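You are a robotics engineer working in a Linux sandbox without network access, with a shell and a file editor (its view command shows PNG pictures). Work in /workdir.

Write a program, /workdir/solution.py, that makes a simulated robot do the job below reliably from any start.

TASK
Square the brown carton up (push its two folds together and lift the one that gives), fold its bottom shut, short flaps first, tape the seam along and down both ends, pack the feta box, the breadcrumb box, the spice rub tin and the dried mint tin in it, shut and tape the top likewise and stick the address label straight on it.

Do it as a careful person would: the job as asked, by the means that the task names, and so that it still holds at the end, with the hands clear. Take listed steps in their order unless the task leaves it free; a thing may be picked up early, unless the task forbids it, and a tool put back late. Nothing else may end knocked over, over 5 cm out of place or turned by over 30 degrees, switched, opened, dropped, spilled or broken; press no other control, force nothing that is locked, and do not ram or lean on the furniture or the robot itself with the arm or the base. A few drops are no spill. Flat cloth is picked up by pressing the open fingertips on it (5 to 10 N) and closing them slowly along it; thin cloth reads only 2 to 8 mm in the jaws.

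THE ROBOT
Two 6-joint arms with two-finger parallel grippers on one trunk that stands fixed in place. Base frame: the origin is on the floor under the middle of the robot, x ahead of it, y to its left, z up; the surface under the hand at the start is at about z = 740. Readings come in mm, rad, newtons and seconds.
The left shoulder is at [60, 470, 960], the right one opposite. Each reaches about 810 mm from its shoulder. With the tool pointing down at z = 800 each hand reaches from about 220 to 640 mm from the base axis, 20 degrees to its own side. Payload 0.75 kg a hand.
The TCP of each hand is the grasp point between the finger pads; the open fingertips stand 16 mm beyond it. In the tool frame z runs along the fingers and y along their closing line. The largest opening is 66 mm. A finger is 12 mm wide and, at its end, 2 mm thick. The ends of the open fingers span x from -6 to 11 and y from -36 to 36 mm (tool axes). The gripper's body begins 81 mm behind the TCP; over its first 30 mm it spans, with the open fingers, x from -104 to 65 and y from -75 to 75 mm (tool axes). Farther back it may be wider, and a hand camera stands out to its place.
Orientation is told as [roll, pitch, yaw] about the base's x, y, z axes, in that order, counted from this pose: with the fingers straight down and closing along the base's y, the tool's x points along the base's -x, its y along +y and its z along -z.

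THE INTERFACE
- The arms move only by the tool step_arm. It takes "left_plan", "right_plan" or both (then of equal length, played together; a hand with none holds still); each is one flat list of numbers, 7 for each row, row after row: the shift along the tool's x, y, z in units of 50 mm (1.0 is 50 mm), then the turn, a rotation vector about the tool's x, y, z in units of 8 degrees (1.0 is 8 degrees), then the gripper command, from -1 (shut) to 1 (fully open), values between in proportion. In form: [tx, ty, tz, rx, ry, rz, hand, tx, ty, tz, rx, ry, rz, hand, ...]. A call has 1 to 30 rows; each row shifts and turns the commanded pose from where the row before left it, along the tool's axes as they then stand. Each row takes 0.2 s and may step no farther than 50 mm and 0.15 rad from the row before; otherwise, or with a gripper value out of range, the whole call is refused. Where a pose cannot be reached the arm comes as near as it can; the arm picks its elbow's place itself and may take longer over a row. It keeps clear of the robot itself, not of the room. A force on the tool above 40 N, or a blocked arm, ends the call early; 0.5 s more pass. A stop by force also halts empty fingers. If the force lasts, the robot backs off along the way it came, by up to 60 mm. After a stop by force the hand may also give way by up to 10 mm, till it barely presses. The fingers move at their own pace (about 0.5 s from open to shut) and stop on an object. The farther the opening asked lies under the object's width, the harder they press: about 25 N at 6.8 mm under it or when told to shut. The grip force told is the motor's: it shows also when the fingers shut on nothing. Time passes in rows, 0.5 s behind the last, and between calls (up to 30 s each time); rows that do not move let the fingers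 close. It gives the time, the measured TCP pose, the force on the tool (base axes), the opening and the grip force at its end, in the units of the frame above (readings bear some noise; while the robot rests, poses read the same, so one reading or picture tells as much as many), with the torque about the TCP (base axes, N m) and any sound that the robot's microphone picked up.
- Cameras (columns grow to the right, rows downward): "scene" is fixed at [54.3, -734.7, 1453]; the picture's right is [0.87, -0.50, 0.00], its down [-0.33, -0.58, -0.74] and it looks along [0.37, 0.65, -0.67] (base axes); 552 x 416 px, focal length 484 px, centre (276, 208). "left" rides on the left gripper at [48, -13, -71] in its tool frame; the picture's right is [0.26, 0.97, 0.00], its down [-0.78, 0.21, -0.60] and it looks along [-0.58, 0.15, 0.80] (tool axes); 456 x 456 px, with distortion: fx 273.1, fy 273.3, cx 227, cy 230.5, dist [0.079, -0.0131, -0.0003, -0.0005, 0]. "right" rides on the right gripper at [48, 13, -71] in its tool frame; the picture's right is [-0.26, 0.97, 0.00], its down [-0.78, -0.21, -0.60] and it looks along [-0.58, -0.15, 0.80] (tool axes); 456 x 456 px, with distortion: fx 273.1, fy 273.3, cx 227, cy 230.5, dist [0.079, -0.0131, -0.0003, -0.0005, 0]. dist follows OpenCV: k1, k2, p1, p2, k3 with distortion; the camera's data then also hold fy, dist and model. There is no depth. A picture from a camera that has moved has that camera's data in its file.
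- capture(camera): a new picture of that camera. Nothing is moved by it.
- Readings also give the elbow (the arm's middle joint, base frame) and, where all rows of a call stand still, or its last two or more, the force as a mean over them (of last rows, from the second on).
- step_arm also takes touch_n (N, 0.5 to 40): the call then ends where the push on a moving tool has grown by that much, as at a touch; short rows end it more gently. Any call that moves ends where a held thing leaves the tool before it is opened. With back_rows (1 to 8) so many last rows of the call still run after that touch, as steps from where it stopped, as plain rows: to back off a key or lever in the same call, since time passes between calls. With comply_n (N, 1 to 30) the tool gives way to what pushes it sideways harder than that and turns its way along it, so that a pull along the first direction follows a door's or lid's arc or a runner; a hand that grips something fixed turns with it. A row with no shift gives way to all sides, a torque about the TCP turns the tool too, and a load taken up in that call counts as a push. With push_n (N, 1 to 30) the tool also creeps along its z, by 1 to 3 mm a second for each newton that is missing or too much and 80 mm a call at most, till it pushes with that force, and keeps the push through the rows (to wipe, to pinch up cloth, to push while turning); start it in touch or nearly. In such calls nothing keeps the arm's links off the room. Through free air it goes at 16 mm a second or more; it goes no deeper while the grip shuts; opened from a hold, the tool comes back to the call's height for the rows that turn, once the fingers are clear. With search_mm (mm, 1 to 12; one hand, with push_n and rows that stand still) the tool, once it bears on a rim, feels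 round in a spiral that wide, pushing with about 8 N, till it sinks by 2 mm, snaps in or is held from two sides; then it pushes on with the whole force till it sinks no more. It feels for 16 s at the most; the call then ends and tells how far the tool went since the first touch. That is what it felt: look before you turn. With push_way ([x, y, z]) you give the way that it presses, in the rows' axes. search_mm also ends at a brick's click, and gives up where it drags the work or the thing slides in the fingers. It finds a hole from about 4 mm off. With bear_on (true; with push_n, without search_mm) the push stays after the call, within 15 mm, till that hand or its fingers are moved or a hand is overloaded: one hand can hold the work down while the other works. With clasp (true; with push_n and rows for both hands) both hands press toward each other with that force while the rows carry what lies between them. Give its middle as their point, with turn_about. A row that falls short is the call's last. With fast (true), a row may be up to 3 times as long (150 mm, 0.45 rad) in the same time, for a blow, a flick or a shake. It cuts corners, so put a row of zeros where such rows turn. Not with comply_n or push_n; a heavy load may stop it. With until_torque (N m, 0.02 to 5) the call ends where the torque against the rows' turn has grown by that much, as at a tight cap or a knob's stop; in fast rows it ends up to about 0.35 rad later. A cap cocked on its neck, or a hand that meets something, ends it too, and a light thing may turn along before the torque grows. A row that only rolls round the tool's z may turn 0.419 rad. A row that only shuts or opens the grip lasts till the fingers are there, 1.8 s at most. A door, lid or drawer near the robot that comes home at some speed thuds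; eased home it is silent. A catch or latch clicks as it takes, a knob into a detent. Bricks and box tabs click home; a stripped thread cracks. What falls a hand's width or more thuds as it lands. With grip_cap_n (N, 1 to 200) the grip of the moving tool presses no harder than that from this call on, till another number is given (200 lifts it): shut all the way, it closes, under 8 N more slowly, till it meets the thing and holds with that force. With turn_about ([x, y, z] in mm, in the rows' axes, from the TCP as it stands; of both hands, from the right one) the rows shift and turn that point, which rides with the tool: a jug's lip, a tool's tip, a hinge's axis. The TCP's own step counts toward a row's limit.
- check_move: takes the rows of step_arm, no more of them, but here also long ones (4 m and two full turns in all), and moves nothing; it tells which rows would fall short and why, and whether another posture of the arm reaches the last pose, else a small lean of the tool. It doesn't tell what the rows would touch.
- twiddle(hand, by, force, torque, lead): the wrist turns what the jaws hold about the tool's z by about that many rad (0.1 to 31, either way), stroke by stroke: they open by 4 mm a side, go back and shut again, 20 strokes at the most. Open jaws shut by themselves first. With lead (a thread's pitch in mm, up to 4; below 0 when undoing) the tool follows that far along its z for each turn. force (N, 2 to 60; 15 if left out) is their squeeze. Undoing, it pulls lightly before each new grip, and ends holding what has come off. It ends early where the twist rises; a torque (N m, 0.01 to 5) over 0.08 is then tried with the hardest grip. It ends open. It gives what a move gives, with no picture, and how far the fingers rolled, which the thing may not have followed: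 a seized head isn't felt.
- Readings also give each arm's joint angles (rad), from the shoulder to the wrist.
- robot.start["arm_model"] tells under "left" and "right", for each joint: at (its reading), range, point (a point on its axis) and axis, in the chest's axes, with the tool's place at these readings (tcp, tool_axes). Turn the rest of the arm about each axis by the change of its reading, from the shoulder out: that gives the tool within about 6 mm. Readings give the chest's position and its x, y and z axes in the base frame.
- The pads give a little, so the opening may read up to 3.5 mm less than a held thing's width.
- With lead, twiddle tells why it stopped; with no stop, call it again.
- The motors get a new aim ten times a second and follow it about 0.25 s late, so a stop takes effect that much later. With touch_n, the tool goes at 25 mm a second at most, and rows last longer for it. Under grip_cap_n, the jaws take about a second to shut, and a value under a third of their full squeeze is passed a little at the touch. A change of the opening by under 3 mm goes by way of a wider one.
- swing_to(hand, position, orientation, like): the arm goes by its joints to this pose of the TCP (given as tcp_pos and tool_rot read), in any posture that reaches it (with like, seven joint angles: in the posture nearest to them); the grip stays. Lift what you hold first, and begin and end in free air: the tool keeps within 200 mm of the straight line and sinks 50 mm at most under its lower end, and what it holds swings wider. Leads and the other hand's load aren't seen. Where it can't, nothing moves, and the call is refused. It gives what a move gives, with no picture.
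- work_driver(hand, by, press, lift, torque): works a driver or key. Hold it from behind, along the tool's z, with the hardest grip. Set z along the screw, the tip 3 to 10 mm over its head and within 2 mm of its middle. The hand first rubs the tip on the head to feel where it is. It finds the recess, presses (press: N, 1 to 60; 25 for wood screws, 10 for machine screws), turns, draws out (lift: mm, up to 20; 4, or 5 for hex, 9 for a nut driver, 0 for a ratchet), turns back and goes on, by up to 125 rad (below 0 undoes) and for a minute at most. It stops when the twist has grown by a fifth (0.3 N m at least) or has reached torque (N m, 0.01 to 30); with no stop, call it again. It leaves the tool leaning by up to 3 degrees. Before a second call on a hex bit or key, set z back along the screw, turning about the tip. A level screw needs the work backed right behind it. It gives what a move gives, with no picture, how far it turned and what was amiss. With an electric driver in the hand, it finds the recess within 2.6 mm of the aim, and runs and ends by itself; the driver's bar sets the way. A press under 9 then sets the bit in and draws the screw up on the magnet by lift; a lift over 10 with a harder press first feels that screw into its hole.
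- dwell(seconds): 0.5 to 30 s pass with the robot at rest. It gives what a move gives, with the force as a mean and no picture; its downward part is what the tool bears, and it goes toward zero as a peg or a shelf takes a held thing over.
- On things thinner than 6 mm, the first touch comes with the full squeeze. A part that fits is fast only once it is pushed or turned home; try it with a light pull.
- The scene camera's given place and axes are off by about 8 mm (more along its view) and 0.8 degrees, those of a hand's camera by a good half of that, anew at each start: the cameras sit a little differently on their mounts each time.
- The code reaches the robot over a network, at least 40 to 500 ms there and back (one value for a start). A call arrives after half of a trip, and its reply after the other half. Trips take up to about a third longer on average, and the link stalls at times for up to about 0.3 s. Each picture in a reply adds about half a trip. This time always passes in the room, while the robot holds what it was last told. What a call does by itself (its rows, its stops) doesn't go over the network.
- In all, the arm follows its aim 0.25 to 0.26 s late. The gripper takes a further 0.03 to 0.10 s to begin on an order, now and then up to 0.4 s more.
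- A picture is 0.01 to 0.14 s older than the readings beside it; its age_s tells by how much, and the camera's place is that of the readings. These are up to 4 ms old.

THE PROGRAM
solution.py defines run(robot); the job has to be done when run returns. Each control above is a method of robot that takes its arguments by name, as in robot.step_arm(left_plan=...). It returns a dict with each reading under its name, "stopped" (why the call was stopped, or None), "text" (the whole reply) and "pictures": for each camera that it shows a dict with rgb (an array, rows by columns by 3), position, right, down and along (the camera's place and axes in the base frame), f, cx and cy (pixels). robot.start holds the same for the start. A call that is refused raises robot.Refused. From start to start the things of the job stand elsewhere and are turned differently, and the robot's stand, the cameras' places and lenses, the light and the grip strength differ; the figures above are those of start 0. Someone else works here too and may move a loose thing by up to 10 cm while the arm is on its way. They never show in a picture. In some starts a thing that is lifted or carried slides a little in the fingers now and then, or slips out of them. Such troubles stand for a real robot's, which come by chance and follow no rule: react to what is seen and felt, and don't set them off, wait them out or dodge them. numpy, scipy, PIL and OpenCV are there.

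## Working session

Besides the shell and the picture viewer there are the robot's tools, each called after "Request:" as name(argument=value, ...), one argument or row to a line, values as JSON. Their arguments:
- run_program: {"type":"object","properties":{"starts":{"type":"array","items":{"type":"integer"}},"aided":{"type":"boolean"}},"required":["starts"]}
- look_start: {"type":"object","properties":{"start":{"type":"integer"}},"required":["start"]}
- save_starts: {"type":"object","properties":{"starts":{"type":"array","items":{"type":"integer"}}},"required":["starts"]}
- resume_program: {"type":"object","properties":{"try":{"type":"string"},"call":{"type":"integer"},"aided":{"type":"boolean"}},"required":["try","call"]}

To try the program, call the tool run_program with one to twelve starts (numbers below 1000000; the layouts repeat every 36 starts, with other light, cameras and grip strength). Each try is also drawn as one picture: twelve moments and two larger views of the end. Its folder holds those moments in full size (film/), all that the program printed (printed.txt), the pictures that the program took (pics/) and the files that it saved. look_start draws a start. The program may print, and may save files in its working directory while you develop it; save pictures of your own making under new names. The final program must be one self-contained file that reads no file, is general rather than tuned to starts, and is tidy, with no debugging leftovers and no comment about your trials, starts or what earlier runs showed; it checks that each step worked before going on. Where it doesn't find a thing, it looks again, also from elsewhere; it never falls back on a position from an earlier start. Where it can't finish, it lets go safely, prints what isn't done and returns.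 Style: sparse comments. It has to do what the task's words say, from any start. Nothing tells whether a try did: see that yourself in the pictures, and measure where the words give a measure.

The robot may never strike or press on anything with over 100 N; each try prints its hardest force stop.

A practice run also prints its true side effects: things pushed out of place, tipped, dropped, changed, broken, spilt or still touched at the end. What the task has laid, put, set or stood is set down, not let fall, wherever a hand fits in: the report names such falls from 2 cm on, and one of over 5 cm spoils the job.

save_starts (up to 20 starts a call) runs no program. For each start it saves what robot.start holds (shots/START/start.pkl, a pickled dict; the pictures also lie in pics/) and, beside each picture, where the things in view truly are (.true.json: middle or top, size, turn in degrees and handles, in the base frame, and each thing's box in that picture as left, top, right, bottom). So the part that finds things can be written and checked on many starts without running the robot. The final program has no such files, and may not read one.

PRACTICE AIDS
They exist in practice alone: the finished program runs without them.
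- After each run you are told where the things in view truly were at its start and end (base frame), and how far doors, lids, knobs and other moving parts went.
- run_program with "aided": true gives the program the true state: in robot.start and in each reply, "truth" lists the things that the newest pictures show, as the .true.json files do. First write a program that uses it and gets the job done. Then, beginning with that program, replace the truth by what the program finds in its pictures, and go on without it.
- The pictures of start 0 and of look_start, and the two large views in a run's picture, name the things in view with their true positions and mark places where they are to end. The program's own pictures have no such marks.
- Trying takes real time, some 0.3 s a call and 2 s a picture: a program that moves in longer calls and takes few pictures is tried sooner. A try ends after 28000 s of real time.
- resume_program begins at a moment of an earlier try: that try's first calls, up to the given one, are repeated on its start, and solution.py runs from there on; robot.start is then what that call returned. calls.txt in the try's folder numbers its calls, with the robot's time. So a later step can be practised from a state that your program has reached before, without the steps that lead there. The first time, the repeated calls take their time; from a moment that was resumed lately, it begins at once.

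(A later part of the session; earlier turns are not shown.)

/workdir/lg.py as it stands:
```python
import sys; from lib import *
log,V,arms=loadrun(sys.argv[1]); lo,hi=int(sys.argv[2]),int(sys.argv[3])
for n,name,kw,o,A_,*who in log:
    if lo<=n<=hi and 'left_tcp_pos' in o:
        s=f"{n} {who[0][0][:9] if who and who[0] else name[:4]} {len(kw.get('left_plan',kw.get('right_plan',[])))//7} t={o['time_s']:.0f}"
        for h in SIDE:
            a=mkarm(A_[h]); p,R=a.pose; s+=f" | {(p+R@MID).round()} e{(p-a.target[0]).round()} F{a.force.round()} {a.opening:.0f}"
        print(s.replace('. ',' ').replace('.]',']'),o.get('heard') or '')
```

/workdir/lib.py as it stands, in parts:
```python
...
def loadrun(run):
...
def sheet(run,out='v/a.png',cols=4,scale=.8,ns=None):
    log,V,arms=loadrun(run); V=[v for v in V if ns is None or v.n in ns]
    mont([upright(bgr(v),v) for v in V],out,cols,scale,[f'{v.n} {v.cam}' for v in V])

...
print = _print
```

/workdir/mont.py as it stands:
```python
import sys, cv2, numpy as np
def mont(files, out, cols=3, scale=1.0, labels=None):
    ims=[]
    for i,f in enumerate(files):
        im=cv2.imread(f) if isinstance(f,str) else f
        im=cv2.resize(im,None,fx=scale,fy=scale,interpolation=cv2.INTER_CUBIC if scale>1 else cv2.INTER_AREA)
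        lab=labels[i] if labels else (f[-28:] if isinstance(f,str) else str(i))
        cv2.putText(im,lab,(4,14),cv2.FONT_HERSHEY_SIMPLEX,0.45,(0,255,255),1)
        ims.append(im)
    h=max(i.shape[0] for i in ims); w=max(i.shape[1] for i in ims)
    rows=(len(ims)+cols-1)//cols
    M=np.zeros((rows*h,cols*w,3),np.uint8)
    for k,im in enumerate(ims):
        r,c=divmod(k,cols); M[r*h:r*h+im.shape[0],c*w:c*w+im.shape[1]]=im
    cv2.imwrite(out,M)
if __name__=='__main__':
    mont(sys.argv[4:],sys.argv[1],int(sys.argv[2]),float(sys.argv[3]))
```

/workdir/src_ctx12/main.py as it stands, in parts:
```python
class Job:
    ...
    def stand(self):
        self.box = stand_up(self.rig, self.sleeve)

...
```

View /workdir/v/a.png

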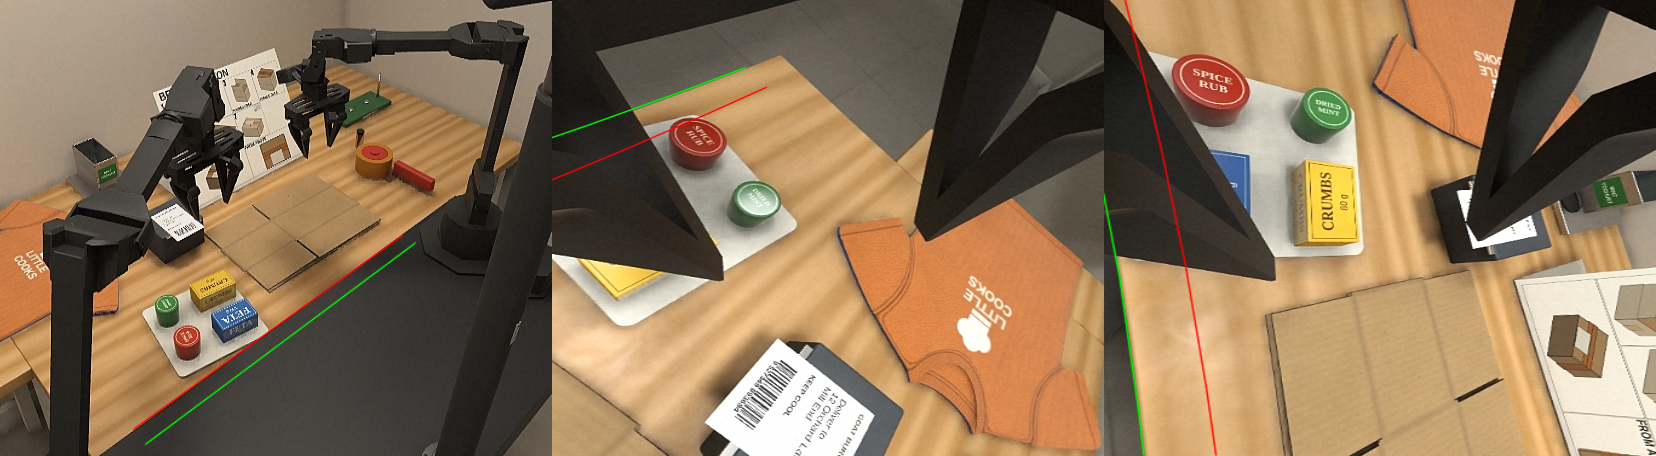

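```bash
cd /workdir; cat src/tape.py; grep -v ' see ' runs/068_start73/notes.txt; python3 - <<'E'
from lib import *
log,V,arms=loadrun('068_start73')
out=[]
for n,name,kw,o,A_,*who in log:
    w=who[0][0] if who and who[0] else name
    if not out or out[-1][0]!=w: out.append([w,n,n])
    out[-1][2]=n
print(' '.join(f'{w}:{a}' for w,a,b in out))
E
```

```text
ASIDE = (430, -730, -5)
# How far the roller goes down the near end and the far one; the top's strip stops short of the bottom's.
TAPE_ENDS = {'bottom': (-50, -46), 'top': (-45, -37)}


def hold_seam(rig, box):
    left = rig.left
    ways = {(k, h): [at(box.at(-58, 0, z), lean(k, heading(box.turn + h)), 1.0, tip=UNDER) for z in (85, LID)]
            for k in (54, 60) for h in (0, 8, -8, 16, -16, -25)}
    pick, q = rig.choose(left, ways)
    rig.travel(left, q, 1.0)
    rig.settle(left, tolerance=2.0)
    down = ways[pick][1]
    rig.go(left, down._replace(push=-EZ * 10), down._replace(push=-EZ * 22), speed=9)
    if left.miss[2] > 10:
        raise Failed('the flaps do not go flat')
    rig.world['carton'] = box.block(LID)


def reach_gun(rig, gun, height, grip=None):
    """Takes the right hand over the gun's place; returns by how much it has to be skewed to spare the wrist."""
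    ways = {skew: [gun.skewed(skew).over(z) for z in (height, 0)] for skew in (0, 7, -7, 14, -14, 21, -21)}
    skew, q = rig.choose(rig.right, ways, (gun.name, 'table', 'carton'), enough=6)
    rig.travel(rig.right, q, grip, speed=24 if rig.right.load else 36)
    return skew


def take_gun(rig, gun):
    right = rig.right
    gun.hold, gun.grip = GUN_HOLD, GUN_GRIP
    skew = reach_gun(rig, gun, 100, grip_for(48))
    confirm(rig, gun, right, 30)
    rig.go(right, gun.skewed(skew).over(55))
    rig.settle(right)
    confirm(rig, gun, right, 14)
    gun.home = gun.pose if gun.home is None else gun.home
    rig.go(right, gun.skewed(skew).over(0), speed=10)
    rig.settle(right)
    rig.fingers(right, 0)
    if not 17 < right.opening < 27:
        rig.fingers(right, 48)
        raise Failed('the tape gun is not in the hand')
    gun.place(gun.skewed(skew).pose)
    gun.load(right)
    del rig.world[gun.name]
    rig.go(right, gun.over(35), speed=10)


def lay_gun_down(rig, gun, pose):
    right = rig.right
    gun.place(pose)
    gun.place(gun.skewed(reach_gun(rig, gun, 35)).pose)
    rig.settle(right, tolerance=2.5)
    with contextlib.suppress(Stopped):
        rig.go(right, gun.over(0, 3), speed=6)
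    right.unload()
    rig.world[gun.name] = gun.boxes()
    rig.play({right: right.wait(2)})
    rig.fingers(right, 44)
    rig.go(right, gun.over(45), speed=12)
    rig.go(right, gun.over(100))


def bring_gun(rig, gun, pose):
    """Sees to it that the gun lies at the pose, whether it is in the hand or elsewhere."""
    for _ in range(5):
        with recovering(rig):
            if not rig.right.load:
                take_gun(rig, gun)
            lay_gun_down(rig, gun, pose)
        if not rig.right.load:
            locate(rig, gun, [rig.look(rig.right)], 300)
            if math.dist(gun.pose[:2], pose[:2]) < 30 and abs(wrap(gun.turn - pose[2])) < 25:
                return
    raise Failed('the tape gun does not lie where it should')


def tape_colour(view):
    hue, sat, val = cv2.split(cv2.cvtColor(view.rgb, cv2.COLOR_RGB2HSV).astype(np.float32))
    return np.clip((sat - 130) / 50, 0, 1) * (hue > 6) * (hue < 24) * (val > 25)


def gun_error(view, gun, pose):
    """How far the roller lies off along its axle, and the droop, from the tape's edges; None if unseen."""
    p, R = pose
    rows = A([(141, -59), (135, -58), (126, -56), (55, -39), (45, -42), (35, -43), (20, -41)], float)
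    z = np.arange(-90.0, 91)
    points = np.dstack([np.repeat(rows[:, None], len(z), 1), np.tile(z, (len(rows), 1))])
    seen = view.sample(tape_colour(view), p + (points - gun.hold) @ gun.grip @ R.T)
    band = np.r_[[-1 / 20] * 10, [0] * 2, [1 / 45] * 45, [0] * 2, [-1 / 20] * 10]
    fits = [np.convolve(row, band, 'same') for row in seen]
    shift, droop = np.meshgrid(np.arange(-55, 30, 0.5), np.arange(-8, 20, 0.25))
    score = np.mean([np.interp(shift + (141 - x) * np.sin(np.radians(droop)), z, fit) for x, fit in zip(rows[:, 0], fits)], 0)
    score -= 0.0004 * np.abs(shift + 175 * np.sin(np.radians(droop)))
    if score.max() < 0.55:
        return None
    best = score > score.max() - 0.03
    return shift[best].mean(), droop[best].mean()


def pin_aside(rig, box):
    left = rig.left
    rig.world['lane'] = [span((-330, 120), (-32, 32), (-100, 260)).moved(box.at(0, 0, 0), box.axes)]
    ways = {(k, h): [at(box.at(-62, 58, z), lean(k, heading(box.turn + h)), SHUT, tip=UNDER) for z in (LID + 25, LID)]
            for h in (-46, -38, -54, -30) for k in (56, 62)}
    pick, q = rig.choose(left, ways)
    del rig.world['lane']
    p, R = left.target
    rig.go(left, Stop(p + EZ * 10, R), Stop(p + EZ * 30, R), speed=10)
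    rig.play({left: left.swing([q], 25, SHUT)})
    rig.settle(left, tolerance=2.0)
    rig.go(left, ways[pick][1]._replace(push=-EZ * 20), speed=8)


def aim_gun(rig, box, gun):
    right = rig.right
    way = [gun.on(box, 155, 45, 5), gun.on(box, 131, -50, 5), gun.on(box, 0, 12, 22), gun.on(box, -118, 12, 34), gun.on(box, -131, -48, 66)]
    rig.travel(right, rig.choose(right, {0: way}, ('carton', 'table', 'arm', 'leaflet'))[1], speed=24)
    for x, z in ((155, 45), (155, 45), (130, 70), (100, 50)):
        rig.go(right, gun.on(box, x, z, 5), speed=12)
        rig.settle(right, tolerance=2.5)
        error = gun_error(rig.look(rig.left), gun, right.pose)
        if error:
            gun.correct(*error)
            gun.load(right)
            if abs(error[0]) < 8:
                return
    raise Failed('the roller of the tape gun is not in sight')


def start_tape(rig, box, gun):
    right, low = rig.right, TAPE_ENDS[box.side][0]
    rig.go(right, *gun.run(box, (155, 30, 5), (152, low, 5)), speed=14)
    for press in (8, 11, 13):
        rig.settle(right, tolerance=2.5)
        rig.heard.clear()
        rig.go(right, gun.on(box, 130.5, low, 5, press), speed=5, rest=2)
        rig.go(right, gun.on(box, 130.5, -10, 5, press, 4), speed=6)
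        if 'rip' in rig.heard:
            return
        rig.go(right, *gun.run(box, (150, -10, 5), (150, low, 5)), speed=10)
    raise Failed('the tape does not take')


def cross_edge(rig, box, gun, width):
    """Where the roller catches on the edge, the gun turns in the fingers and pries them open."""
    for rise in (17, 25):
        rig.go(rig.right, *gun.run(box, (127, rise - 13, 5, 7, 3), (123, rise, 5, 6, 2), (111, rise - 1, 6, 5, -1), (101, 12, 8, 4, -11)), speed=4)
        if rig.right.opening < width + 1:
            return
    raise Failed('the roller does not get over the edge')


def draw_tape(rig, box, gun, width):
    """Over the near edge, along the seam and down the far end; tells whether the strip is in one piece."""
    right, low = rig.right, TAPE_ENDS[box.side][1]

    def roll(*points, speed=9):
        rig.go(right, *gun.run(box, *points), speed=speed)
        if 'snap' in rig.heard or right.opening > width + 3:
            raise Failed('the tape does not run along the seam')

    rig.heard.clear()
    cross_edge(rig, box, gun, width)
    roll((35, 12, 12, 4, -11))
    pin_aside(rig, box)
    roll((-50, 12, 15, 4, -11), (-100, 12, 18, 3, -9))
    level = right.miss[2]
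    for x in range(-113, -145, -5):
        roll((x, 12, 19, 3, -9), speed=5)
        if right.miss[2] < level - 6:
            break
    if right.miss[2] > level - 3.5:
        raise Failed('the roller does not find the far edge')
    rig.go(right, *gun.run(box, (-131, 3, 30, -1, -7), (-130.5, -2, 50, -5, -5), (-130.5, -4, 72, -7, -4),
                           (-130.5, -18, 70, -10, -4), (-130.5, -28, 68, -12, -3)), speed=7, turn=4)
    whole = 'snap' not in rig.heard
    rig.go(right, gun.on(box, -130.5, low, 66, -12, -3), speed=7, rest=1)
    rig.go(right, *gun.run(box, (-131, low + 2, 60, -6), (-165, low, 52), (-170, 60, 52)), speed=10, turn=4, rest=2)
    for z in (90, 130):
        if rig.heard[-1:] != ['snap']:
            rig.go(right, gun.on(box, -170, z, 45), speed=10, rest=4)
    if 'snap' not in rig.heard:
        raise Failed('the tape is not cut')
    return whole


def tear_off(rig, box, gun):
    """Lifts the gun from wherever it got stuck, which cuts the tape."""
    p, R = rig.right.target
    x, _, z = (p + R @ rig.right.tip - box.at(0, 0, LID)) @ box.axes
    if abs(x) < 200 and z < 40:
        x, tilt = x + 25 * np.sign(x) * (z < 5 or x > 90), 20 if x > -110 or z > 5 else 55
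        rig.go(rig.right, *gun.run(box, (x, z, tilt), (x, 45, tilt), (x, 135, np.interp(x, [-100, 30], [45, 25]))), speed=10, turn=4, rest=3)


def view_ends(rig, box):
    for arm, side in ((rig.left, -1), (rig.right, 1)):
        options = [(k, box.turn + 90 + 90 * side + h, 0) for k in (40, 48, 32, 56) for h in (0, -20, 20, -40, 40)]
        point_camera(rig, arm, box.at(side * 119, 0, -20), 270, options)
        yield rig.look(arm)


def shows_tape(views, box):
    """Whether the middle is yellower than the card beside it, all along the seam and down both ends."""
    def share(path, views):
        points = A([[box.at(x, y, z) for y in (-10, 10, -42, 42)] for x, z in path])
        colours = A([view.sample(cv2.blur(view.rgb, (3, 3)).astype(float), points) + 5 for view in views])
        warmth = np.log(colours[..., 0] / colours[..., 2])
        return ((warmth[..., :2].min(-1) - warmth[..., 2:].max(-1)).max(0) > 0.22).mean()

    ends = [share([(side * 118.5, z) for z in range(-4, -36, -5)], [view]) for side, view in zip((-1, 1), views)]
    return min(share([(x, LID) for x in range(-105, 106, 10)], views), *ends) > 0.85


def lay_strip(rig, box, gun):
    hold_seam(rig, box)
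    take_gun(rig, gun)
    aim_gun(rig, box, gun)
    width = rig.right.opening
    try:
        start_tape(rig, box, gun)
        return draw_tape(rig, box, gun, width)
    except Failed:
        if rig.right.opening > 12:
            tear_off(rig, box, gun)
        raise


def tape_seam(rig, box, gun):
    for _ in range(6):
        whole = False
        centre_up(rig, box)
        with recovering(rig):
            whole = lay_strip(rig, box, gun)
            withdraw(rig, rig.left, EZ * 60 - box.e * 30)
            rig.travel(rig.left, PARKED, 1.0)
        if rig.right.load:
            bring_gun(rig, gun, gun.home if whole and box.side == 'top' else ASIDE)
        else:
            locate(rig, gun, reach=300)
        box.long = [90.0] * 2
        views = inspect(rig, box)[1]
        if whole and shows_tape([*view_ends(rig, box), *views], box):
            return
    raise Failed(f'the {box.side} seam is not taped')
D0@33/53s
D1@452/1036s
D2@470/1075s
D3@518/1184s
551 SOUND ['draw_tape'] snap
D4@572/1314s
D5@605/1386s
D6@766/1618s
D7@881/1863s
918 SOUND ['draw_tape'] snap
D8@940/1997s
D9@973/2081s
973 back_off
calibrate:1 survey:27 scene:33 reach_gun:34 confirm:35 take_gun:36 confirm:40 take_gun:41 reach_gun:45 lay_gun_down:46 bring_gun:51 open_sleeve:52 withdraw:73 inspect:74 open_sleeve:80 withdraw:105 inspect:106 open_sleeve:112 withdraw:141 inspect:142 open_sleeve:148 withdraw:175 inspect:176 open_sleeve:182 withdraw:210 inspect:211 open_sleeve:215 withdraw:242 inspect:243 open_sleeve:249 withdraw:277 inspect:278 open_sleeve:282 withdraw:310 inspect:311 open_sleeve:317 withdraw:346 inspect:347 open_sleeve:351 withdraw:379 inspect:380 open_sleeve:386 withdraw:413 inspect:414 open_sleeve:418 withdraw:445 inspect:446 scene:452 clasp_and_turn:453 inspect:464 scene:470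 fold_short_flaps:471 crease_short_flap:477 unpin:484 back_left_wall:485 crease_short_flap:492 withdraw:497 inspect:498 reach_long_flap:504 fold_long_flaps:509 inspect:514 scene:518 hold_seam:519 reach_gun:522 confirm:524 take_gun:525 confirm:527 take_gun:528 aim_gun:532 start_tape:536 cross_edge:541 draw_tape:542 pin_aside:543 draw_tape:546 withdraw:552 tape_seam:553 reach_gun:554 lay_gun_down:557 bring_gun:562 inspect:563 view_ends:568 scene:572 clasp_and_turn:573 inspect:587 spread_long_flaps:593 inspect:601 scene:605 pack:606 pick_up:607 confirm:608 pick_up:609 confirm:610 pick_up:611 set_down:614 pack:621 pick_up:622 confirm:623 pick_up:624 confirm:626 pick_up:627 set_down:630 put_in:643 pack:644 pick_up:645 confirm:646 pick_up:647 confirm:651 pick_up:652 set_down:655 pack:660 pick_up:661 confirm:662 pick_up:663 confirm:665 pick_up:666 set_down:669 put_in:679 pack:680 pick_up:681 confirm:682 pick_up:683 confirm:685 pick_up:686 set_down:689 pack:694 pick_up:695 confirm:696 pick_up:697 confirm:701 pick_up:702 set_down:705 put_in:720 pack:721 pick_up:722 confirm:723 pick_up:724 confirm:728 pick_up:729 set_down:732 pack:737 pick_up:738 confirm:739 pick_up:740 confirm:744 pick_up:745 set_down:748 put_in:761 inspect:762 scene:766 fold_short_flaps:767 crease_short_flap:774 unpin:781 back_left_wall:782 crease_short_flap:787 withdraw:793 inspect:794 reach_long_flap:800 fold_long_flaps:805 inspect:810 clasp_and_turn:814 inspect:826 fold_short_flaps:832 crease_short_flap:839 unpin:846 back_left_wall:847 crease_short_flap:852 withdraw:860 inspect:861 reach_long_flap:867 fold_long_flaps:872 inspect:877 scene:881 hold_seam:882 reach_gun:887 confirm:889 take_gun:890 confirm:894 take_gun:895 aim_gun:899 start_tape:905 cross_edge:908 draw_tape:909 pin_aside:910 draw_tape:913 withdraw:919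 tape_seam:920 reach_gun:923 lay_gun_down:926 bring_gun:931 inspect:932 view_ends:936 scene:940 stick_label:941 locate:942 take_label:944 locate:951 lay_label:953 inspect:969 scene:973 clear_hands:975
```

```bash
cd /workdir; head -30 runs/068_start73/notes.txt; python3 lg.py 068_start73 52 108; python3 lg.py 068_start73 418 446
```

```text
32 see feta box 15 0.86 [327. 137.  81.] mv=134 err=-1,1,-0.4
32 see breadcrumb box 15 0.89 [421. 121.  81.] mv=86 err=-1,1,-0.4
32 see spice rub tin 15 0.81 [344. 245.   0.] mv=128 err=-2,1,0.0
32 see dried mint tin 15 0.90 [439. 231.   0.] mv=108 err=-1,2,0.0
32 see address label 15 0.84 [595. 119.  18.] mv=55 err=-2,1,0.6
32 see tape gun 15 0.93 [ 417. -513.   15.] mv=69 err=-2,0,0.8
32 see carton 15 0.31 [ 424. -220.  -74.] mv=76 err=-1,-0,-0.1 0.0 2
D0@33/53s
35 see tape gun 1 0.89 [ 419. -514.   14.] mv=4 err=0,-1,0.4
40 see tape gun 1 0.88 [ 417. -514.   15.] mv=3 err=-2,-1,0.8
51 see tape gun 1 0.89 [ 428. -733.   -6.] mv=5 err=-0,-2,0.0
79 see carton 3 0.27 [ 392. -308.  -72.] mv=0 err=-13,36,-0.2 78 92
111 see carton 3 0.27 [ 392. -307.  -72.] mv=0 err=-14,34,-0.3 78 91
147 see carton 3 0.26 [ 386. -301.  -73.] mv=0 err=-13,39,0.3 78 93
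181 see carton 3 0.26 [ 390. -308.  -72.] mv=0 err=-13,33,0.1 78 91
214 see carton 2 0.17 [ 388. -303.  -72.] mv=0 err=-14,38,0.3 78 93
248 see carton 3 0.25 [ 387. -300.  -72.] mv=0 err=-14,39,0.1 78 93
281 see carton 2 0.18 [ 389. -301.  -72.] mv=0 err=-11,38,-0.2 78 92
316 see carton 3 0.26 [ 391. -310.  -72.] mv=0 err=-12,30,-0.3 78 90
350 see carton 2 0.17 [ 388. -300.  -72.] mv=0 err=-14,40,0.2 78 93
385 see carton 3 0.26 [ 388. -300.  -72.] mv=1 err=-14,39,0.3 78 93
417 see carton 2 0.17 [ 388. -302.  -72.] mv=0 err=-13,37,0.2 78 93
451 see carton 3 0.23 [ 400. -334.  -71.] mv=0 err=-5,3,-1.2 90 93
D1@452/1036s
469 see carton 2 0.37 [ 388. -220.  -52.] mv=1 err=-3,-1,0.4 [0.0, 0.0] [0.0, 0.0] 0 1 0 0
D2@470/1075s
503 see carton 2 0.31 [ 388. -222.  -52.] mv=0 err=-3,-2,-0.1 [90.0, 90.0] [0.0, -3.0] 0 0 86 83
517 see carton 2 0.33 [ 389. -224.  -51.] mv=1 err=-1,-0,0.1 [90.0, 90.0] [51.0, 51.0] 52 51 87 88
D3@518/1184s
524 see tape gun 1 0.90 [ 428. -733.   -6.] mv=0 err=-0,-2,0.0
52 open_slee 18 t=101 | [366 -18 797] e[-1  0 -3] F[-2  3  3] 0 | [ 399 -745  856] e[-1 -1  3] F[ 0  0 -5] 44 
53 open_slee 30 t=108 | [365 -18 796] e[-2 -1 -4] F[-1  2  2] 0 | [ 489 -492  820] e[-0 -1  0] F[-8  3  1] 56 
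54 open_slee 10 t=111 | [364 -18 795] e[-2 -0 -5] F[-1  2  2] 0 | [ 481 -423  808] e[-1  1  0] F[-9  0  1] 56 
56 open_slee 4 t=113 | [366 -19 751] e[-0  0 -1] F[-4  6  3] 0 | [ 484 -423  755] e[2 1 1] F[ 2 -1  2] 56 
57 open_slee 1 t=114 | [366 -19 752] e[-0 -0 -0] F[-3  6  4] 0 | [ 482 -423  753] e[ 0  1 -1] F[ 3 -0  3] 56 
58 open_slee 5 t=115 | [366 -18 738] e[-1  2  0] F[-5 12 13] 0 | [ 480 -425  739] e[-2 -1  2] F[-11  -1  10] 55 
59 open_slee 3 t=117 | [366 -19 738] e[-1  1  0] F[-6 11 13] 0 | [ 481 -421  744] e[-0 -0  0] F[ 9 -2 -5] 56 
60 open_slee 5 t=118 | [371 -30 738] e[ 1 -1  2] F[-7 23  8] 0 | [ 480 -415  746] e[ 1 -1  2] F[ 13 -18  -4] 56 
61 open_slee 6 t=120 | [371 -31 739] e[ 2 -2  0] F[ 0  7 -5] 0 | [ 478 -414  763] e[-0 -2  2] F[ 13 -16  -3] 56 
62 open_slee 4 t=121 | [371 -31 739] e[ 1 -1 -0] F[ 2  2 -6] 0 | [ 475 -404  799] e[-1 -2  1] F[ 10 -12  -1] 56 
63 open_slee 7 t=123 | [371 -33 743] e[ 0  0 -1] F[-1  8 -4] 0 | [ 463 -361  864] e[-0 -2  3] F[11 -5  2] 56 
64 open_slee 16 t=127 | [ 343 -151  741] e[ 2  3 -3] F[-4 19  4] 0 | [ 445 -476  862] e[-1 -1  1] F[-4 -3  5] 56 
65 open_slee 10 t=130 | [ 340 -152  742] e[ 0 -1 -2] F[  3 -11  -9] 0 | [ 417 -391  899] e[-1 -0  0] F[ 9 -2  7] 56 
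66 open_slee 3 t=131 | [ 340 -151  742] e[-0 -1 -2] F[ 3 -8 -7] 0 | [ 413 -381  900] e[-2  1  1] F[10 -0 14] 56 
67 open_slee 8 t=133 | [ 336 -138  746] e[ 0 -1  2] F[  3 -10  -7] 0 | [ 413 -381  900] e[-3  1  0] F[10 -1 15] 56 
68 open_slee 7 t=135 | [319 -85 881] e[ 1 -1  0] F[ 3 -8 -3] 0 | [ 412 -381  900] e[-3  1  0] F[ 8  0 15] 56 
69 open_slee 20 t=140 | [ 361  385 1078] e[-1 -1 -0] F[ 5 -2  2] 0 | [ 412 -381  900] e[-4  1  0] F[ 7 -1 14] 56 
70 open_slee 16 t=144 | [ 360  386 1078] e[-2 -0 -1] F[ 5 -1  0] 0 | [ 380 -279  855] e[  2 -12   4] F[-1 -8 28] 56 
71 open_slee 0 t=151 | [ 359  387 1079] e[-2  0  0] F[ 4 -2  0] 0 | [ 381 -278  856] e[  3 -10   5] F[ 0 -8 25] 56 
72 open_slee 22 t=156 | [ 359  387 1079] e[-3  0  0] F[ 3 -1  1] 0 | [ 412 -371  903] e[-0  1  2] F[-8 -0  2] 56 
73 withdraw 5 t=158 | [ 359  387 1079] e[-3  0  0] F[ 4 -2  1] 0 | [ 431 -429  930] e[ 0 -0 -1] F[-6  1 -2] 56 
74 inspect 14 t=162 | [ 359  387 1079] e[-3  0  0] F[ 3 -1  0] 0 | [ 234 -390 1207] e[ 1 -1 -1] F[ 2  0 -4] 66 
75 inspect 16 t=165 | [ 283  -96 1124] e[-1 -1 -1] F[-4 11 -6] 66 | [ 234 -390 1208] e[ 1 -1  0] F[ 2  0 -2] 66 
78 inspect 8 t=171 | [ 283  -97 1124] e[-1 -2 -2] F[-2  7 -2] 66 | [ 280 -467 1207] e[-0 -1 -1] F[-3  2 -8] 66 
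80 open_slee 15 t=180 | [ 251 -186 1232] e[ 1 -0 -2] F[2 0 2] 0 | [ 281 -467 1209] e[ 0 -2  1] F[-2  1 -3] 66 
81 open_slee 0 t=181 | [ 304 -176 1215] e[-1 -1 -2] F[ 1 -1  1] 0 | [ 281 -467 1209] e[ 0 -2  1] F[-2  2 -3] 66 
82 open_slee 18 t=185 | [ 329 -106  801] e[1 2 1] F[-3  9  2] 0 | [ 281 -467 1209] e[ 0 -2  1] F[-2  1 -2] 66 
83 open_slee 9 t=188 | [ 327 -108  801] e[-1 -1  1] F[-1  5  3] 0 | [ 415 -381  970] e[-1 -0  0] F[ 2 -1  4] 56 
85 open_slee 4 t=190 | [ 327 -108  750] e[-1  0 -2] F[-3  8  4] 0 | [ 415 -380  917] e[-1  0  1] F[1 0 4] 56 
86 open_slee 1 t=190 | [ 329 -110  752] e[-0 -1  0] F[-2  9  3] 0 | [ 416 -380  915] e[ 0  0 -0] F[ 2 -1  4] 56 
87 open_slee 4 t=192 | [ 327 -109  737] e[-2  1 -1] F[-5 13 10] 0 | [ 416 -380  910] e[ 0  1 -2] F[3 1 3] 56 
88 open_slee 3 t=193 | [ 327 -110  737] e[-2 -0 -1] F[-4 12  9] 0 | [ 417 -380  904] e[ 1 -0 -0] F[-0  0  3] 56 
89 open_slee 1 t=194 | [ 327 -109  737] e[-2  0 -1] F[-4 11 10] 0 | [ 415 -380  905] e[-0 -0  0] F[ 8 -0 -2] 56 
90 open_slee 4 t=195 | [ 330 -123  738] e[-2 -4  4] F[-2  5  3] 0 | [ 414 -375  902] e[-1  4  4] F[ 1 -0 22] 56 
91 open_slee 7 t=197 | [ 330 -125  750] e[-2 -5  8] F[  4 -10  -7] 0 | [ 408 -359  900] e[-2  4 -1] F[5 1 4] 56 
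92 open_slee 4 t=199 | [ 331 -123  750] e[-1 -3  8] F[ 2 -7 -5] 0 | [ 406 -356  898] e[-3  3 -3] F[-3  1  5] 56 
93 open_slee 7 t=201 | [ 331 -123  750] e[-1 -3  8] F[-2  4 -1] 0 | [ 407 -357  898] e[-3  6 -3] F[-7  0  6] 56 
94 open_slee 5 t=202 | [ 339 -153  748] e[-2 -2  5] F[-4  9  5] 0 | [ 417 -390  899] e[-2  4 -2] F[-6  0  8] 56 
95 open_slee 10 t=205 | [ 340 -153  747] e[-0 -3  4] F[-4 13  4] 0 | [ 417 -388  900] e[-1  2 -1] F[ 8 -0  5] 56 
96 open_slee 3 t=206 | [ 340 -153  747] e[-0 -3  4] F[ 0 -3 -3] 0 | [ 413 -379  900] e[-3  3 -2] F[10  1 13] 56 
97 open_slee 8 t=208 | [ 337 -138  745] e[ 1 -2  3] F[  3 -10  -5] 0 | [ 413 -379  899] e[-3  3 -2] F[ 9  1 11] 56 
98 open_slee 7 t=210 | [319 -83 882] e[1 0 2] F[ 3 -9 -3] 0 | [ 413 -379  900] e[-3  3 -2] F[ 8  1 13] 56 
99 open_slee 3 t=212 | [369 -91 958] e[-2  1  0] F[ 3 -9 -3] 0 | [ 412 -379  900] e[-3  4 -2] F[ 8  0 13] 56 
100 open_slee 0 t=213 | [ 403  -70 1058] e[-0  1 -4] F[ 2 -4 -3] 0 | [ 413 -379  900] e[-3  4 -2] F[ 7  1 12] 56 
101 open_slee 19 t=217 | [ 363  385 1079] e[ 1 -2  0] F[ 7 -3  3] 0 | [ 412 -379  900] e[-4  4 -2] F[ 6  1 12] 56 
102 open_slee 16 t=221 | [ 361  387 1078] e[-0  0 -0] F[ 6 -2  2] 0 | [ 380 -278  855] e[  2 -10   2] F[-2 -9 20] 55 
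103 open_slee 0 t=229 | [ 361  388 1079] e[-1  1 -0] F[ 4 -0  2] 0 | [ 380 -277  855] e[  2 -10   2] F[-1 -8 17] 55 
104 open_slee 22 t=234 | [ 361  388 1079] e[-1  1  0] F[ 4 -0 -0] 0 | [ 412 -372  904] e[-0 -0  1] F[-8 -1  1] 56 
105 withdraw 5 t=235 | [ 360  388 1078] e[-1  1 -0] F[ 2 -1 -0] 0 | [ 430 -428  933] e[-0  1 -1] F[-8  1 -2] 56 
106 inspect 14 t=239 | [ 360  388 1079] e[-2  1  0] F[ 3 -2  0] 0 | [ 233 -391 1208] e[-1 -2  0] F[ 1 -1 -5] 66 
107 inspect 16 t=242 | [ 286  -97 1124] e[ 2 -1 -1] F[-5 12 -6] 66 | [ 232 -390 1209] e[-1 -2  1] F[ 1 -1 -1] 66 
418 open_slee 15 t=964 | [ 248 -184 1231] e[ 0  0 -3] F[ 2 -1  2] 0 | [ 233 -390 1212] e[-1 -2  4] F[1 1 1] 66 
419 open_slee 0 t=965 | [ 301 -174 1217] e[ 0 -0 -1] F[2 0 2] 0 | [ 233 -390 1212] e[-1 -2  4] F[0 2 1] 66 
420 open_slee 19 t=969 | [ 322 -101  800] e[-0  1 -0] F[-3  8  2] 0 | [ 232 -391 1212] e[-1 -2  4] F[1 1 2] 66 
421 open_slee 15 t=973 | [ 322 -103  799] e[-1 -1 -1] F[-2  6  3] 0 | [ 412 -374  972] e[0 1 3] F[2 0 3] 56 
423 open_slee 4 t=975 | [ 321 -103  751] e[-2  0 -1] F[-4  9  5] 0 | [ 413 -374  917] e[1 0 2] F[ 2 -0  3] 56 
424 open_slee 1 t=976 | [ 323 -105  752] e[-0 -1 -0] F[-3  9  4] 0 | [ 412 -374  915] e[-0  0 -0] F[ 9  0 -0] 56 
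425 open_slee 4 t=978 | [ 323 -103  737] e[-1  1 -1] F[-4 13 12] 0 | [ 411 -375  913] e[-1 -0  1] F[ 1 -1  3] 56 
426 open_slee 2 t=979 | [ 323 -103  736] e[-1  1 -2] F[-5 11 12] 0 | [ 412 -375  909] e[ 1 -1  1] F[ 1 -1  4] 56 
427 open_slee 1 t=980 | [ 323 -103  736] e[-1  1 -2] F[-5 11 11] 0 | [ 411 -373  909] e[-1  1  0] F[ 0 -1  4] 56 
428 open_slee 1 t=980 | [ 323 -104  737] e[-0  0 -1] F[-4 11 11] 0 | [ 411 -373  907] e[-1  1 -1] F[2 0 3] 56 
429 open_slee 1 t=981 | [ 323 -104  737] e[-0  0 -1] F[-4 10 10] 0 | [ 411 -373  908] e[-1  1 -0] F[-8 -0 -1] 56 
430 open_slee 4 t=982 | [ 326 -117  737] e[-0 -3  3] F[-2  9  5] 0 | [ 409 -369  902] e[-2  4  0] F[ 1 -0 14] 56 
431 open_slee 7 t=984 | [ 326 -120  750] e[-0 -5  7] F[ 3 -9 -6] 0 | [ 402 -353  901] e[-3  4 -4] F[9 1 1] 56 
432 open_slee 4 t=986 | [ 326 -119  749] e[-0 -4  6] F[ 2 -5 -5] 0 | [ 401 -351  900] e[-4  2 -5] F[-0  0  0] 56 
433 open_slee 7 t=988 | [ 326 -119  749] e[-0 -4  6] F[ 1 -1 -2] 0 | [ 401 -354  899] e[-4  3 -5] F[-7  1  1] 56 
434 open_slee 5 t=990 | [ 341 -152  747] e[ 1 -1  4] F[-4 11  5] 0 | [ 415 -390  900] e[-4  3 -5] F[-8  0  1] 56 
435 open_slee 10 t=992 | [ 341 -153  746] e[ 1 -2  3] F[-1  3  2] 0 | [ 415 -389  900] e[-3  2 -4] F[ 7 -1 -0] 56 
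436 open_slee 3 t=993 | [ 340 -152  745] e[ 0 -2  2] F[ 2 -6 -4] 0 | [ 412 -380  900] e[-4  2 -5] F[10  1  8] 56 
437 open_slee 8 t=996 | [ 337 -137  745] e[ 1 -1  3] F[ 2 -8 -6] 0 | [ 411 -381  900] e[-4  2 -5] F[8 0 7] 56 
438 open_slee 7 t=998 | [320 -83 881] e[2 0 1] F[ 3 -9 -3] 0 | [ 411 -380  900] e[-4  3 -5] F[8 1 8] 56 
439 open_slee 3 t=999 | [369 -92 958] e[-1  0 -0] F[ 3 -8 -2] 0 | [ 410 -380  900] e[-5  3 -5] F[7 0 8] 56 
440 open_slee 0 t=1000 | [ 402  -71 1059] e[-1  1 -3] F[ 2 -5 -2] 0 | [ 410 -380  900] e[-5  3 -5] F[ 7 -0  8] 56 
441 open_slee 19 t=1005 | [ 358  383 1079] e[-3 -3  0] F[ 7 -3  3] 0 | [ 411 -380  900] e[-5  3 -6] F[6 2 7] 56 
442 open_slee 16 t=1008 | [ 358  387 1079] e[-4  0  0] F[ 6 -1  2] 0 | [ 378 -276  857] e[ 0 -8 -0] F[ 0 -3 13] 56 
443 open_slee 0 t=1016 | [ 357  387 1080] e[-4  0  1] F[ 4 -2  1] 0 | [ 378 -275  856] e[-0 -8 -1] F[ 0 -3 13] 56 
444 open_slee 22 t=1021 | [ 356  387 1080] e[-5  1  1] F[ 4 -1  2] 0 | [ 412 -371  908] e[-0  1  1] F[-6 -0 -0] 56 
445 withdraw 5 t=1023 | [ 356  387 1080] e[-5  1  1] F[ 4 -1  1] 0 | [ 431 -428  937] e[1 2 0] F[-8  1 -2] 56 
446 inspect 14 t=1026 | [ 356  387 1080] e[-5  1  1] F[ 4 -1  1] 0 | [ 233 -389 1210] e[-1 -1  3] F[ 2  0 -2] 66 
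```

```bash
cd /workdir; python3 - <<'E'
from lib import *
log,V,arms=loadrun('068_start73')
print([(v.n,v.cam) for v in V if 50<v.n<160])
print({h:(np.degrees(a.offset).round(2),a.stand.round(1)) for h,a in arms.items()})
sheet('068_start73',ns=[v.n for v in V if 50<v.n<150][:12],cols=4,scale=.9)
E
```

```text
[(51, 'right'), (55, 'right'), (76, 'left'), (77, 'right'), (79, 'right'), (84, 'right'), (108, 'left'), (109, 'right'), (111, 'right'), (116, 'right'), (144, 'left'), (145, 'right'), (147, 'right'), (152, 'right')]
{'left': (array([ 0.69,  0.34, -0.77, -2.67,  2.14, -1.85]), array([ 0. , -1.8, -2.9])), 'right': (array([ 1.16,  0.01, -0.14, -3.2 ,  0.47,  3.2 ]), array([-0. ,  1.8, -4. ]))}
```

View /workdir/v/a.png

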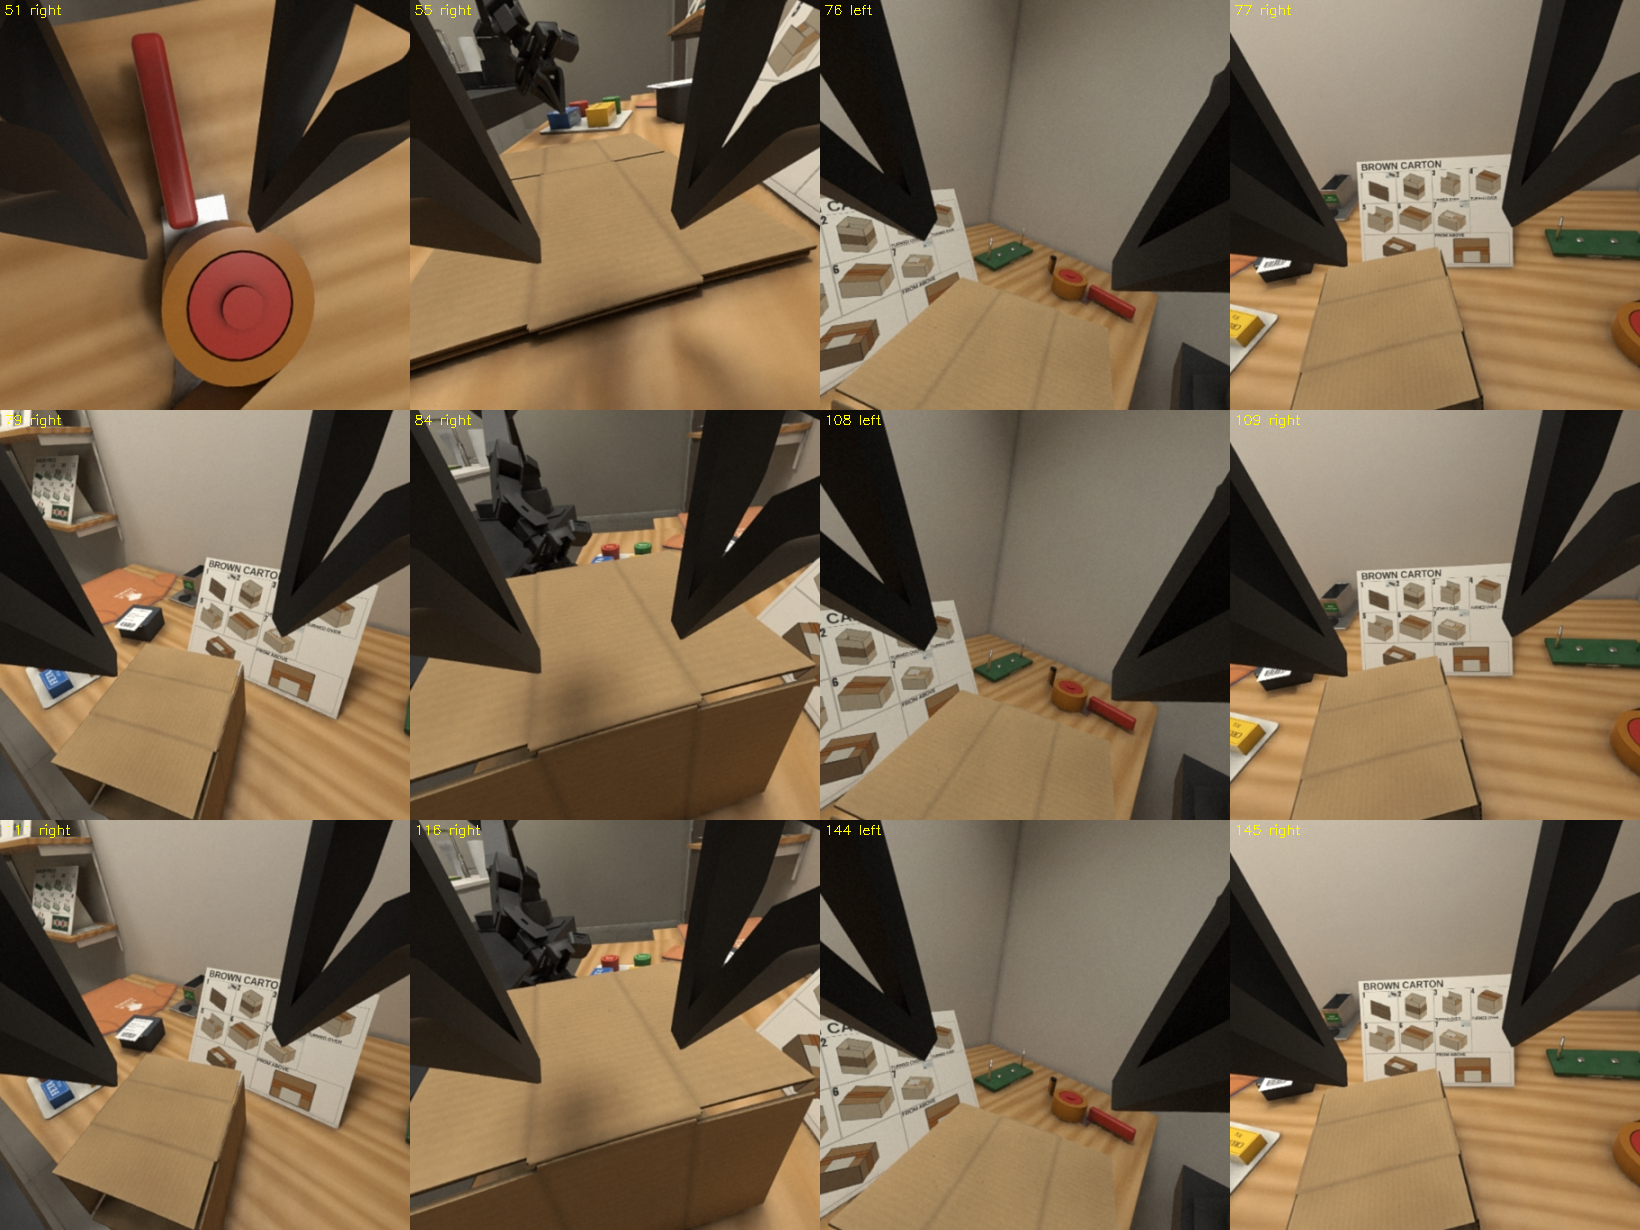

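```bash
cd /workdir; cat src/dev.py; grep -h "see carton" runs/06[5-8]*/notes.txt | awk 'NF<=13' | grep -v '\[0.0,\|\[90.0,' | awk '{print $NF, $(NF-1)}' | sort | uniq -c | sort -k2n
```

```text
import pickle, time, os, sys, traceback
np.set_printoptions(suppress=True, linewidth=170, precision=2)
def note(*a):
    with open('notes.txt', 'a') as f: print(*a, file=f)
_print = print
def print(*a, file=None):
    if file: return _print(*a, file=file)
    _print(*a); note(*a)
def dump(o):
    if isinstance(o, Box): return ('BOX', o.centre, o.axes, o.half*2)
    if isinstance(o, Thing): return ('THING', type(o).__name__, {k: x for k, x in o.__dict__.items()})
    if isinstance(o, list): return [dump(x) for x in o]
    if isinstance(o, dict): return {k: dump(x) for k, x in o.items()}
    return o
def undump(o):
    if isinstance(o, tuple) and o and isinstance(o[0], str) and o[0] == 'BOX': return Box(*o[1:])
    if isinstance(o, tuple) and o and isinstance(o[0], str) and o[0] == 'THING':
        C = globals()[o[1]]; t = C.__new__(C); t.__dict__.update(o[2]); return t
    if isinstance(o, list): return [undump(x) for x in o]
    if isinstance(o, dict): return {k: undump(x) for k, x in o.items()}
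    return o
class DevRig(Rig):
    checks = False
    def __init__(s, robot):
        Rig.__init__(s, robot); s.n = 0; s.log = []; s.views = []; s.truth = {}; s.note(robot.start)
    def note(s, o):
        for t in o.get('truth') or []: s.truth[t['name']] = t
    def call(s, name, **kw):
        s.n += 1
        err = None
        try: o = Rig.call(s, name, **kw)
        except Stopped as e: o, err = s.reply, e
        s.note(o)
        f = sys._getframe(1); st = []
        while f and len(st) < 7: st.append(f.f_code.co_name); f = f.f_back
        who = [x for x in st if x not in ('play', 'go', 'both', 'settle', 'look', 'travel', 'fingers', 'swing_to', '<listcomp>', '<genexpr>', 'point_camera', 'lookouts', 'wrapper', 'roll')][:1]
        s.log.append((s.n, name, kw, {k: v for k, v in o.items() if k != 'pictures'}, {h: dict(a.__dict__, load=a.load and tuple(a.load[1:])) for h, a in s.arms.items()}, who))
        if err: print(s.n, 'STOP', who)
        if o.get('heard') and set(str(o['heard']).replace(',', ' ').split()) - {'rip'}: (note if who == ['draw_tape'] else print)(s.n, 'SOUND', who, o['heard'])
        if err: raise err
        return o
    def go(s, arm, *a, **k):
        Rig.go(s, arm, *a, **k); f = sys._getframe(1)
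        if f.f_code.co_name == 'cross_edge' and arm.opening > f.f_locals['width']+1: print(s.n, 'EDGE', arm.opening); s.look(s.left); s.scene()
    def look(s, arm):
        v = Rig.look(s, arm); s.keep(v, arm.hand); return v
    def keep(s, v, cam):
        v.n = s.n; s.views.append(dict(n=s.n, cam=cam, who=s.log[-1][5], view={k: x for k, x in v.__dict__.items() if k not in ('arm', 'rgb')}, truth=s.log[-1][3].get('truth'), arms={h: dict(a.__dict__, load=a.load and tuple(a.load[1:])) for h, a in s.arms.items()}))
    def scene(s):
        v = View(s.call('capture', camera='scene')['pictures']['scene']); s.keep(v, 'scene'); return v
    def mark(s, job, k):
        pickle.dump(dict(n=s.n, step=k, truth=s.truth, world=dump(s.world), job=dump({a: b for a, b in job.__dict__.items() if a != 'rig'}), **{h: a.__dict__ for h, a in s.arms.items()}), open(f'ck_{k}.pkl', 'wb'))
    def restore(s, job, path):
        st = pickle.load(open(path, 'rb')); s.n = st['n']; s.truth = {**st['truth'], **s.truth}; s.world = undump(st['world']); job.__dict__.update(undump(st['job']))
        for h in SIDE: s.arms[h].__dict__.update(st[h])
        return st['step']
    def save(s):
        pickle.dump(dict(log=s.log, views=s.views), open('log.pkl', 'wb'))
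def true_pose(rig, thing):
    T = rig.truth; t = T.get({'carton': 'brown carton', 'tape gun': 'red tape gun'}.get(thing.name, thing.name))
    if isinstance(thing, Carton):
        T = {t['name'][13:]: t for t in rig.log[-1][3].get('truth') or [] if 'brown carton' in t['name']}
        for (a, b), w in itertools.product((('left', 'right'), ('front', 'back')), ('bottom', 'top')):
            if f'{a} {w} flap' in T and f'{b} {w} flap' in T:
                p, q = A(T[f'{a} {w} flap']['pivot']), A(T[f'{b} {w} flap']['pivot']); return A([*(p+q)[:2]/2, bearing(q-p)-(a == 'front')*90])
        return None
    if not t: return None
    if isinstance(thing, Sleeve): return A([*(A(t['centre'])+79*heading(t['yaw']))[:2], t['yaw']])
    return A([*t['centre'][:2], t['yaw']+90*(t['size'][0] < t['size'][1])])
def spy(rig):
    def back(rig, old=back_off):
        note(rig.n, 'back_off'); rig.scene(); old(rig)
    globals()['back_off'] = back
    for C in (Sleeve, Carton, Item, Gun, Label):
        def wrapper(self, views, reach, find=C.find):
            r = find(self, views, reach); self.score = r[1]; return r
        C.find = wrapper
    def sight(self, views, reach, old=Thing.sight):
        ok = old(self, views, reach); t = true_pose(rig, self); e = None if t is None else self.pose-t
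        extra = [self.angle] if isinstance(self, Sleeve) else [self.short, self.long] if isinstance(self, Carton) else []
        if isinstance(self, (Sleeve, Carton)): extra += [round(x['now']) for n, x in sorted(rig.truth.items()) if 'now' in x and (getattr(self, 'side', 'right wall')) in n]
        note(rig.n, 'see' if ok else 'MISS', self.name, len(views), f'{self.score:.2f}', self.pose.round(), f'mv={self.moved:.0f}', '' if e is None else f'err={e[0]:.0f},{e[1]:.0f},{wrap(e[2], self.period) * bool(self.half):.1f}', *extra)
        return ok
    Thing.sight = sight
def run(robot):
    rig = DevRig(robot); job = Job(rig); spy(rig); first = 0; t0 = time.time()
    if globals().get('RESUME'): first = rig.restore(job, RESUME)
    try:
        for k, (name, step) in enumerate(job.steps()):
            if first <= k < globals().get('LAST', 99):
                globals().get('STEP', {}).get(k, lambda job: step())(job); rig.scene(); rig.mark(job, k+1); (print if k == 9 else note)(f"D{k}@{rig.n}/{rig.reply['time_s']:.0f}s"); rig.save()
    except Failed as e: print(rig.n, 'FAILED', e, [f.name for f in traceback.extract_tb(e.__traceback__)][2:])
    except Exception: traceback.print_exc(file=sys.stdout, limit=-4); rig.save(); return
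    try:
        if not globals().get('STAY'): job.clear_hands()
    finally: rig.save()
      1 0 err=-12,-92,-45.8
      1 0.0 err=0,-2,0.3
      1 0.0 err=5,-0,0.1
      1 0.0 err=5,4,0.1
      5 2 6
     25 2 0.0
     39 2 0
      1 90 78
      2 91 78
      4 92 78
     22 92 90
      2 93 90
      6 93 78
```

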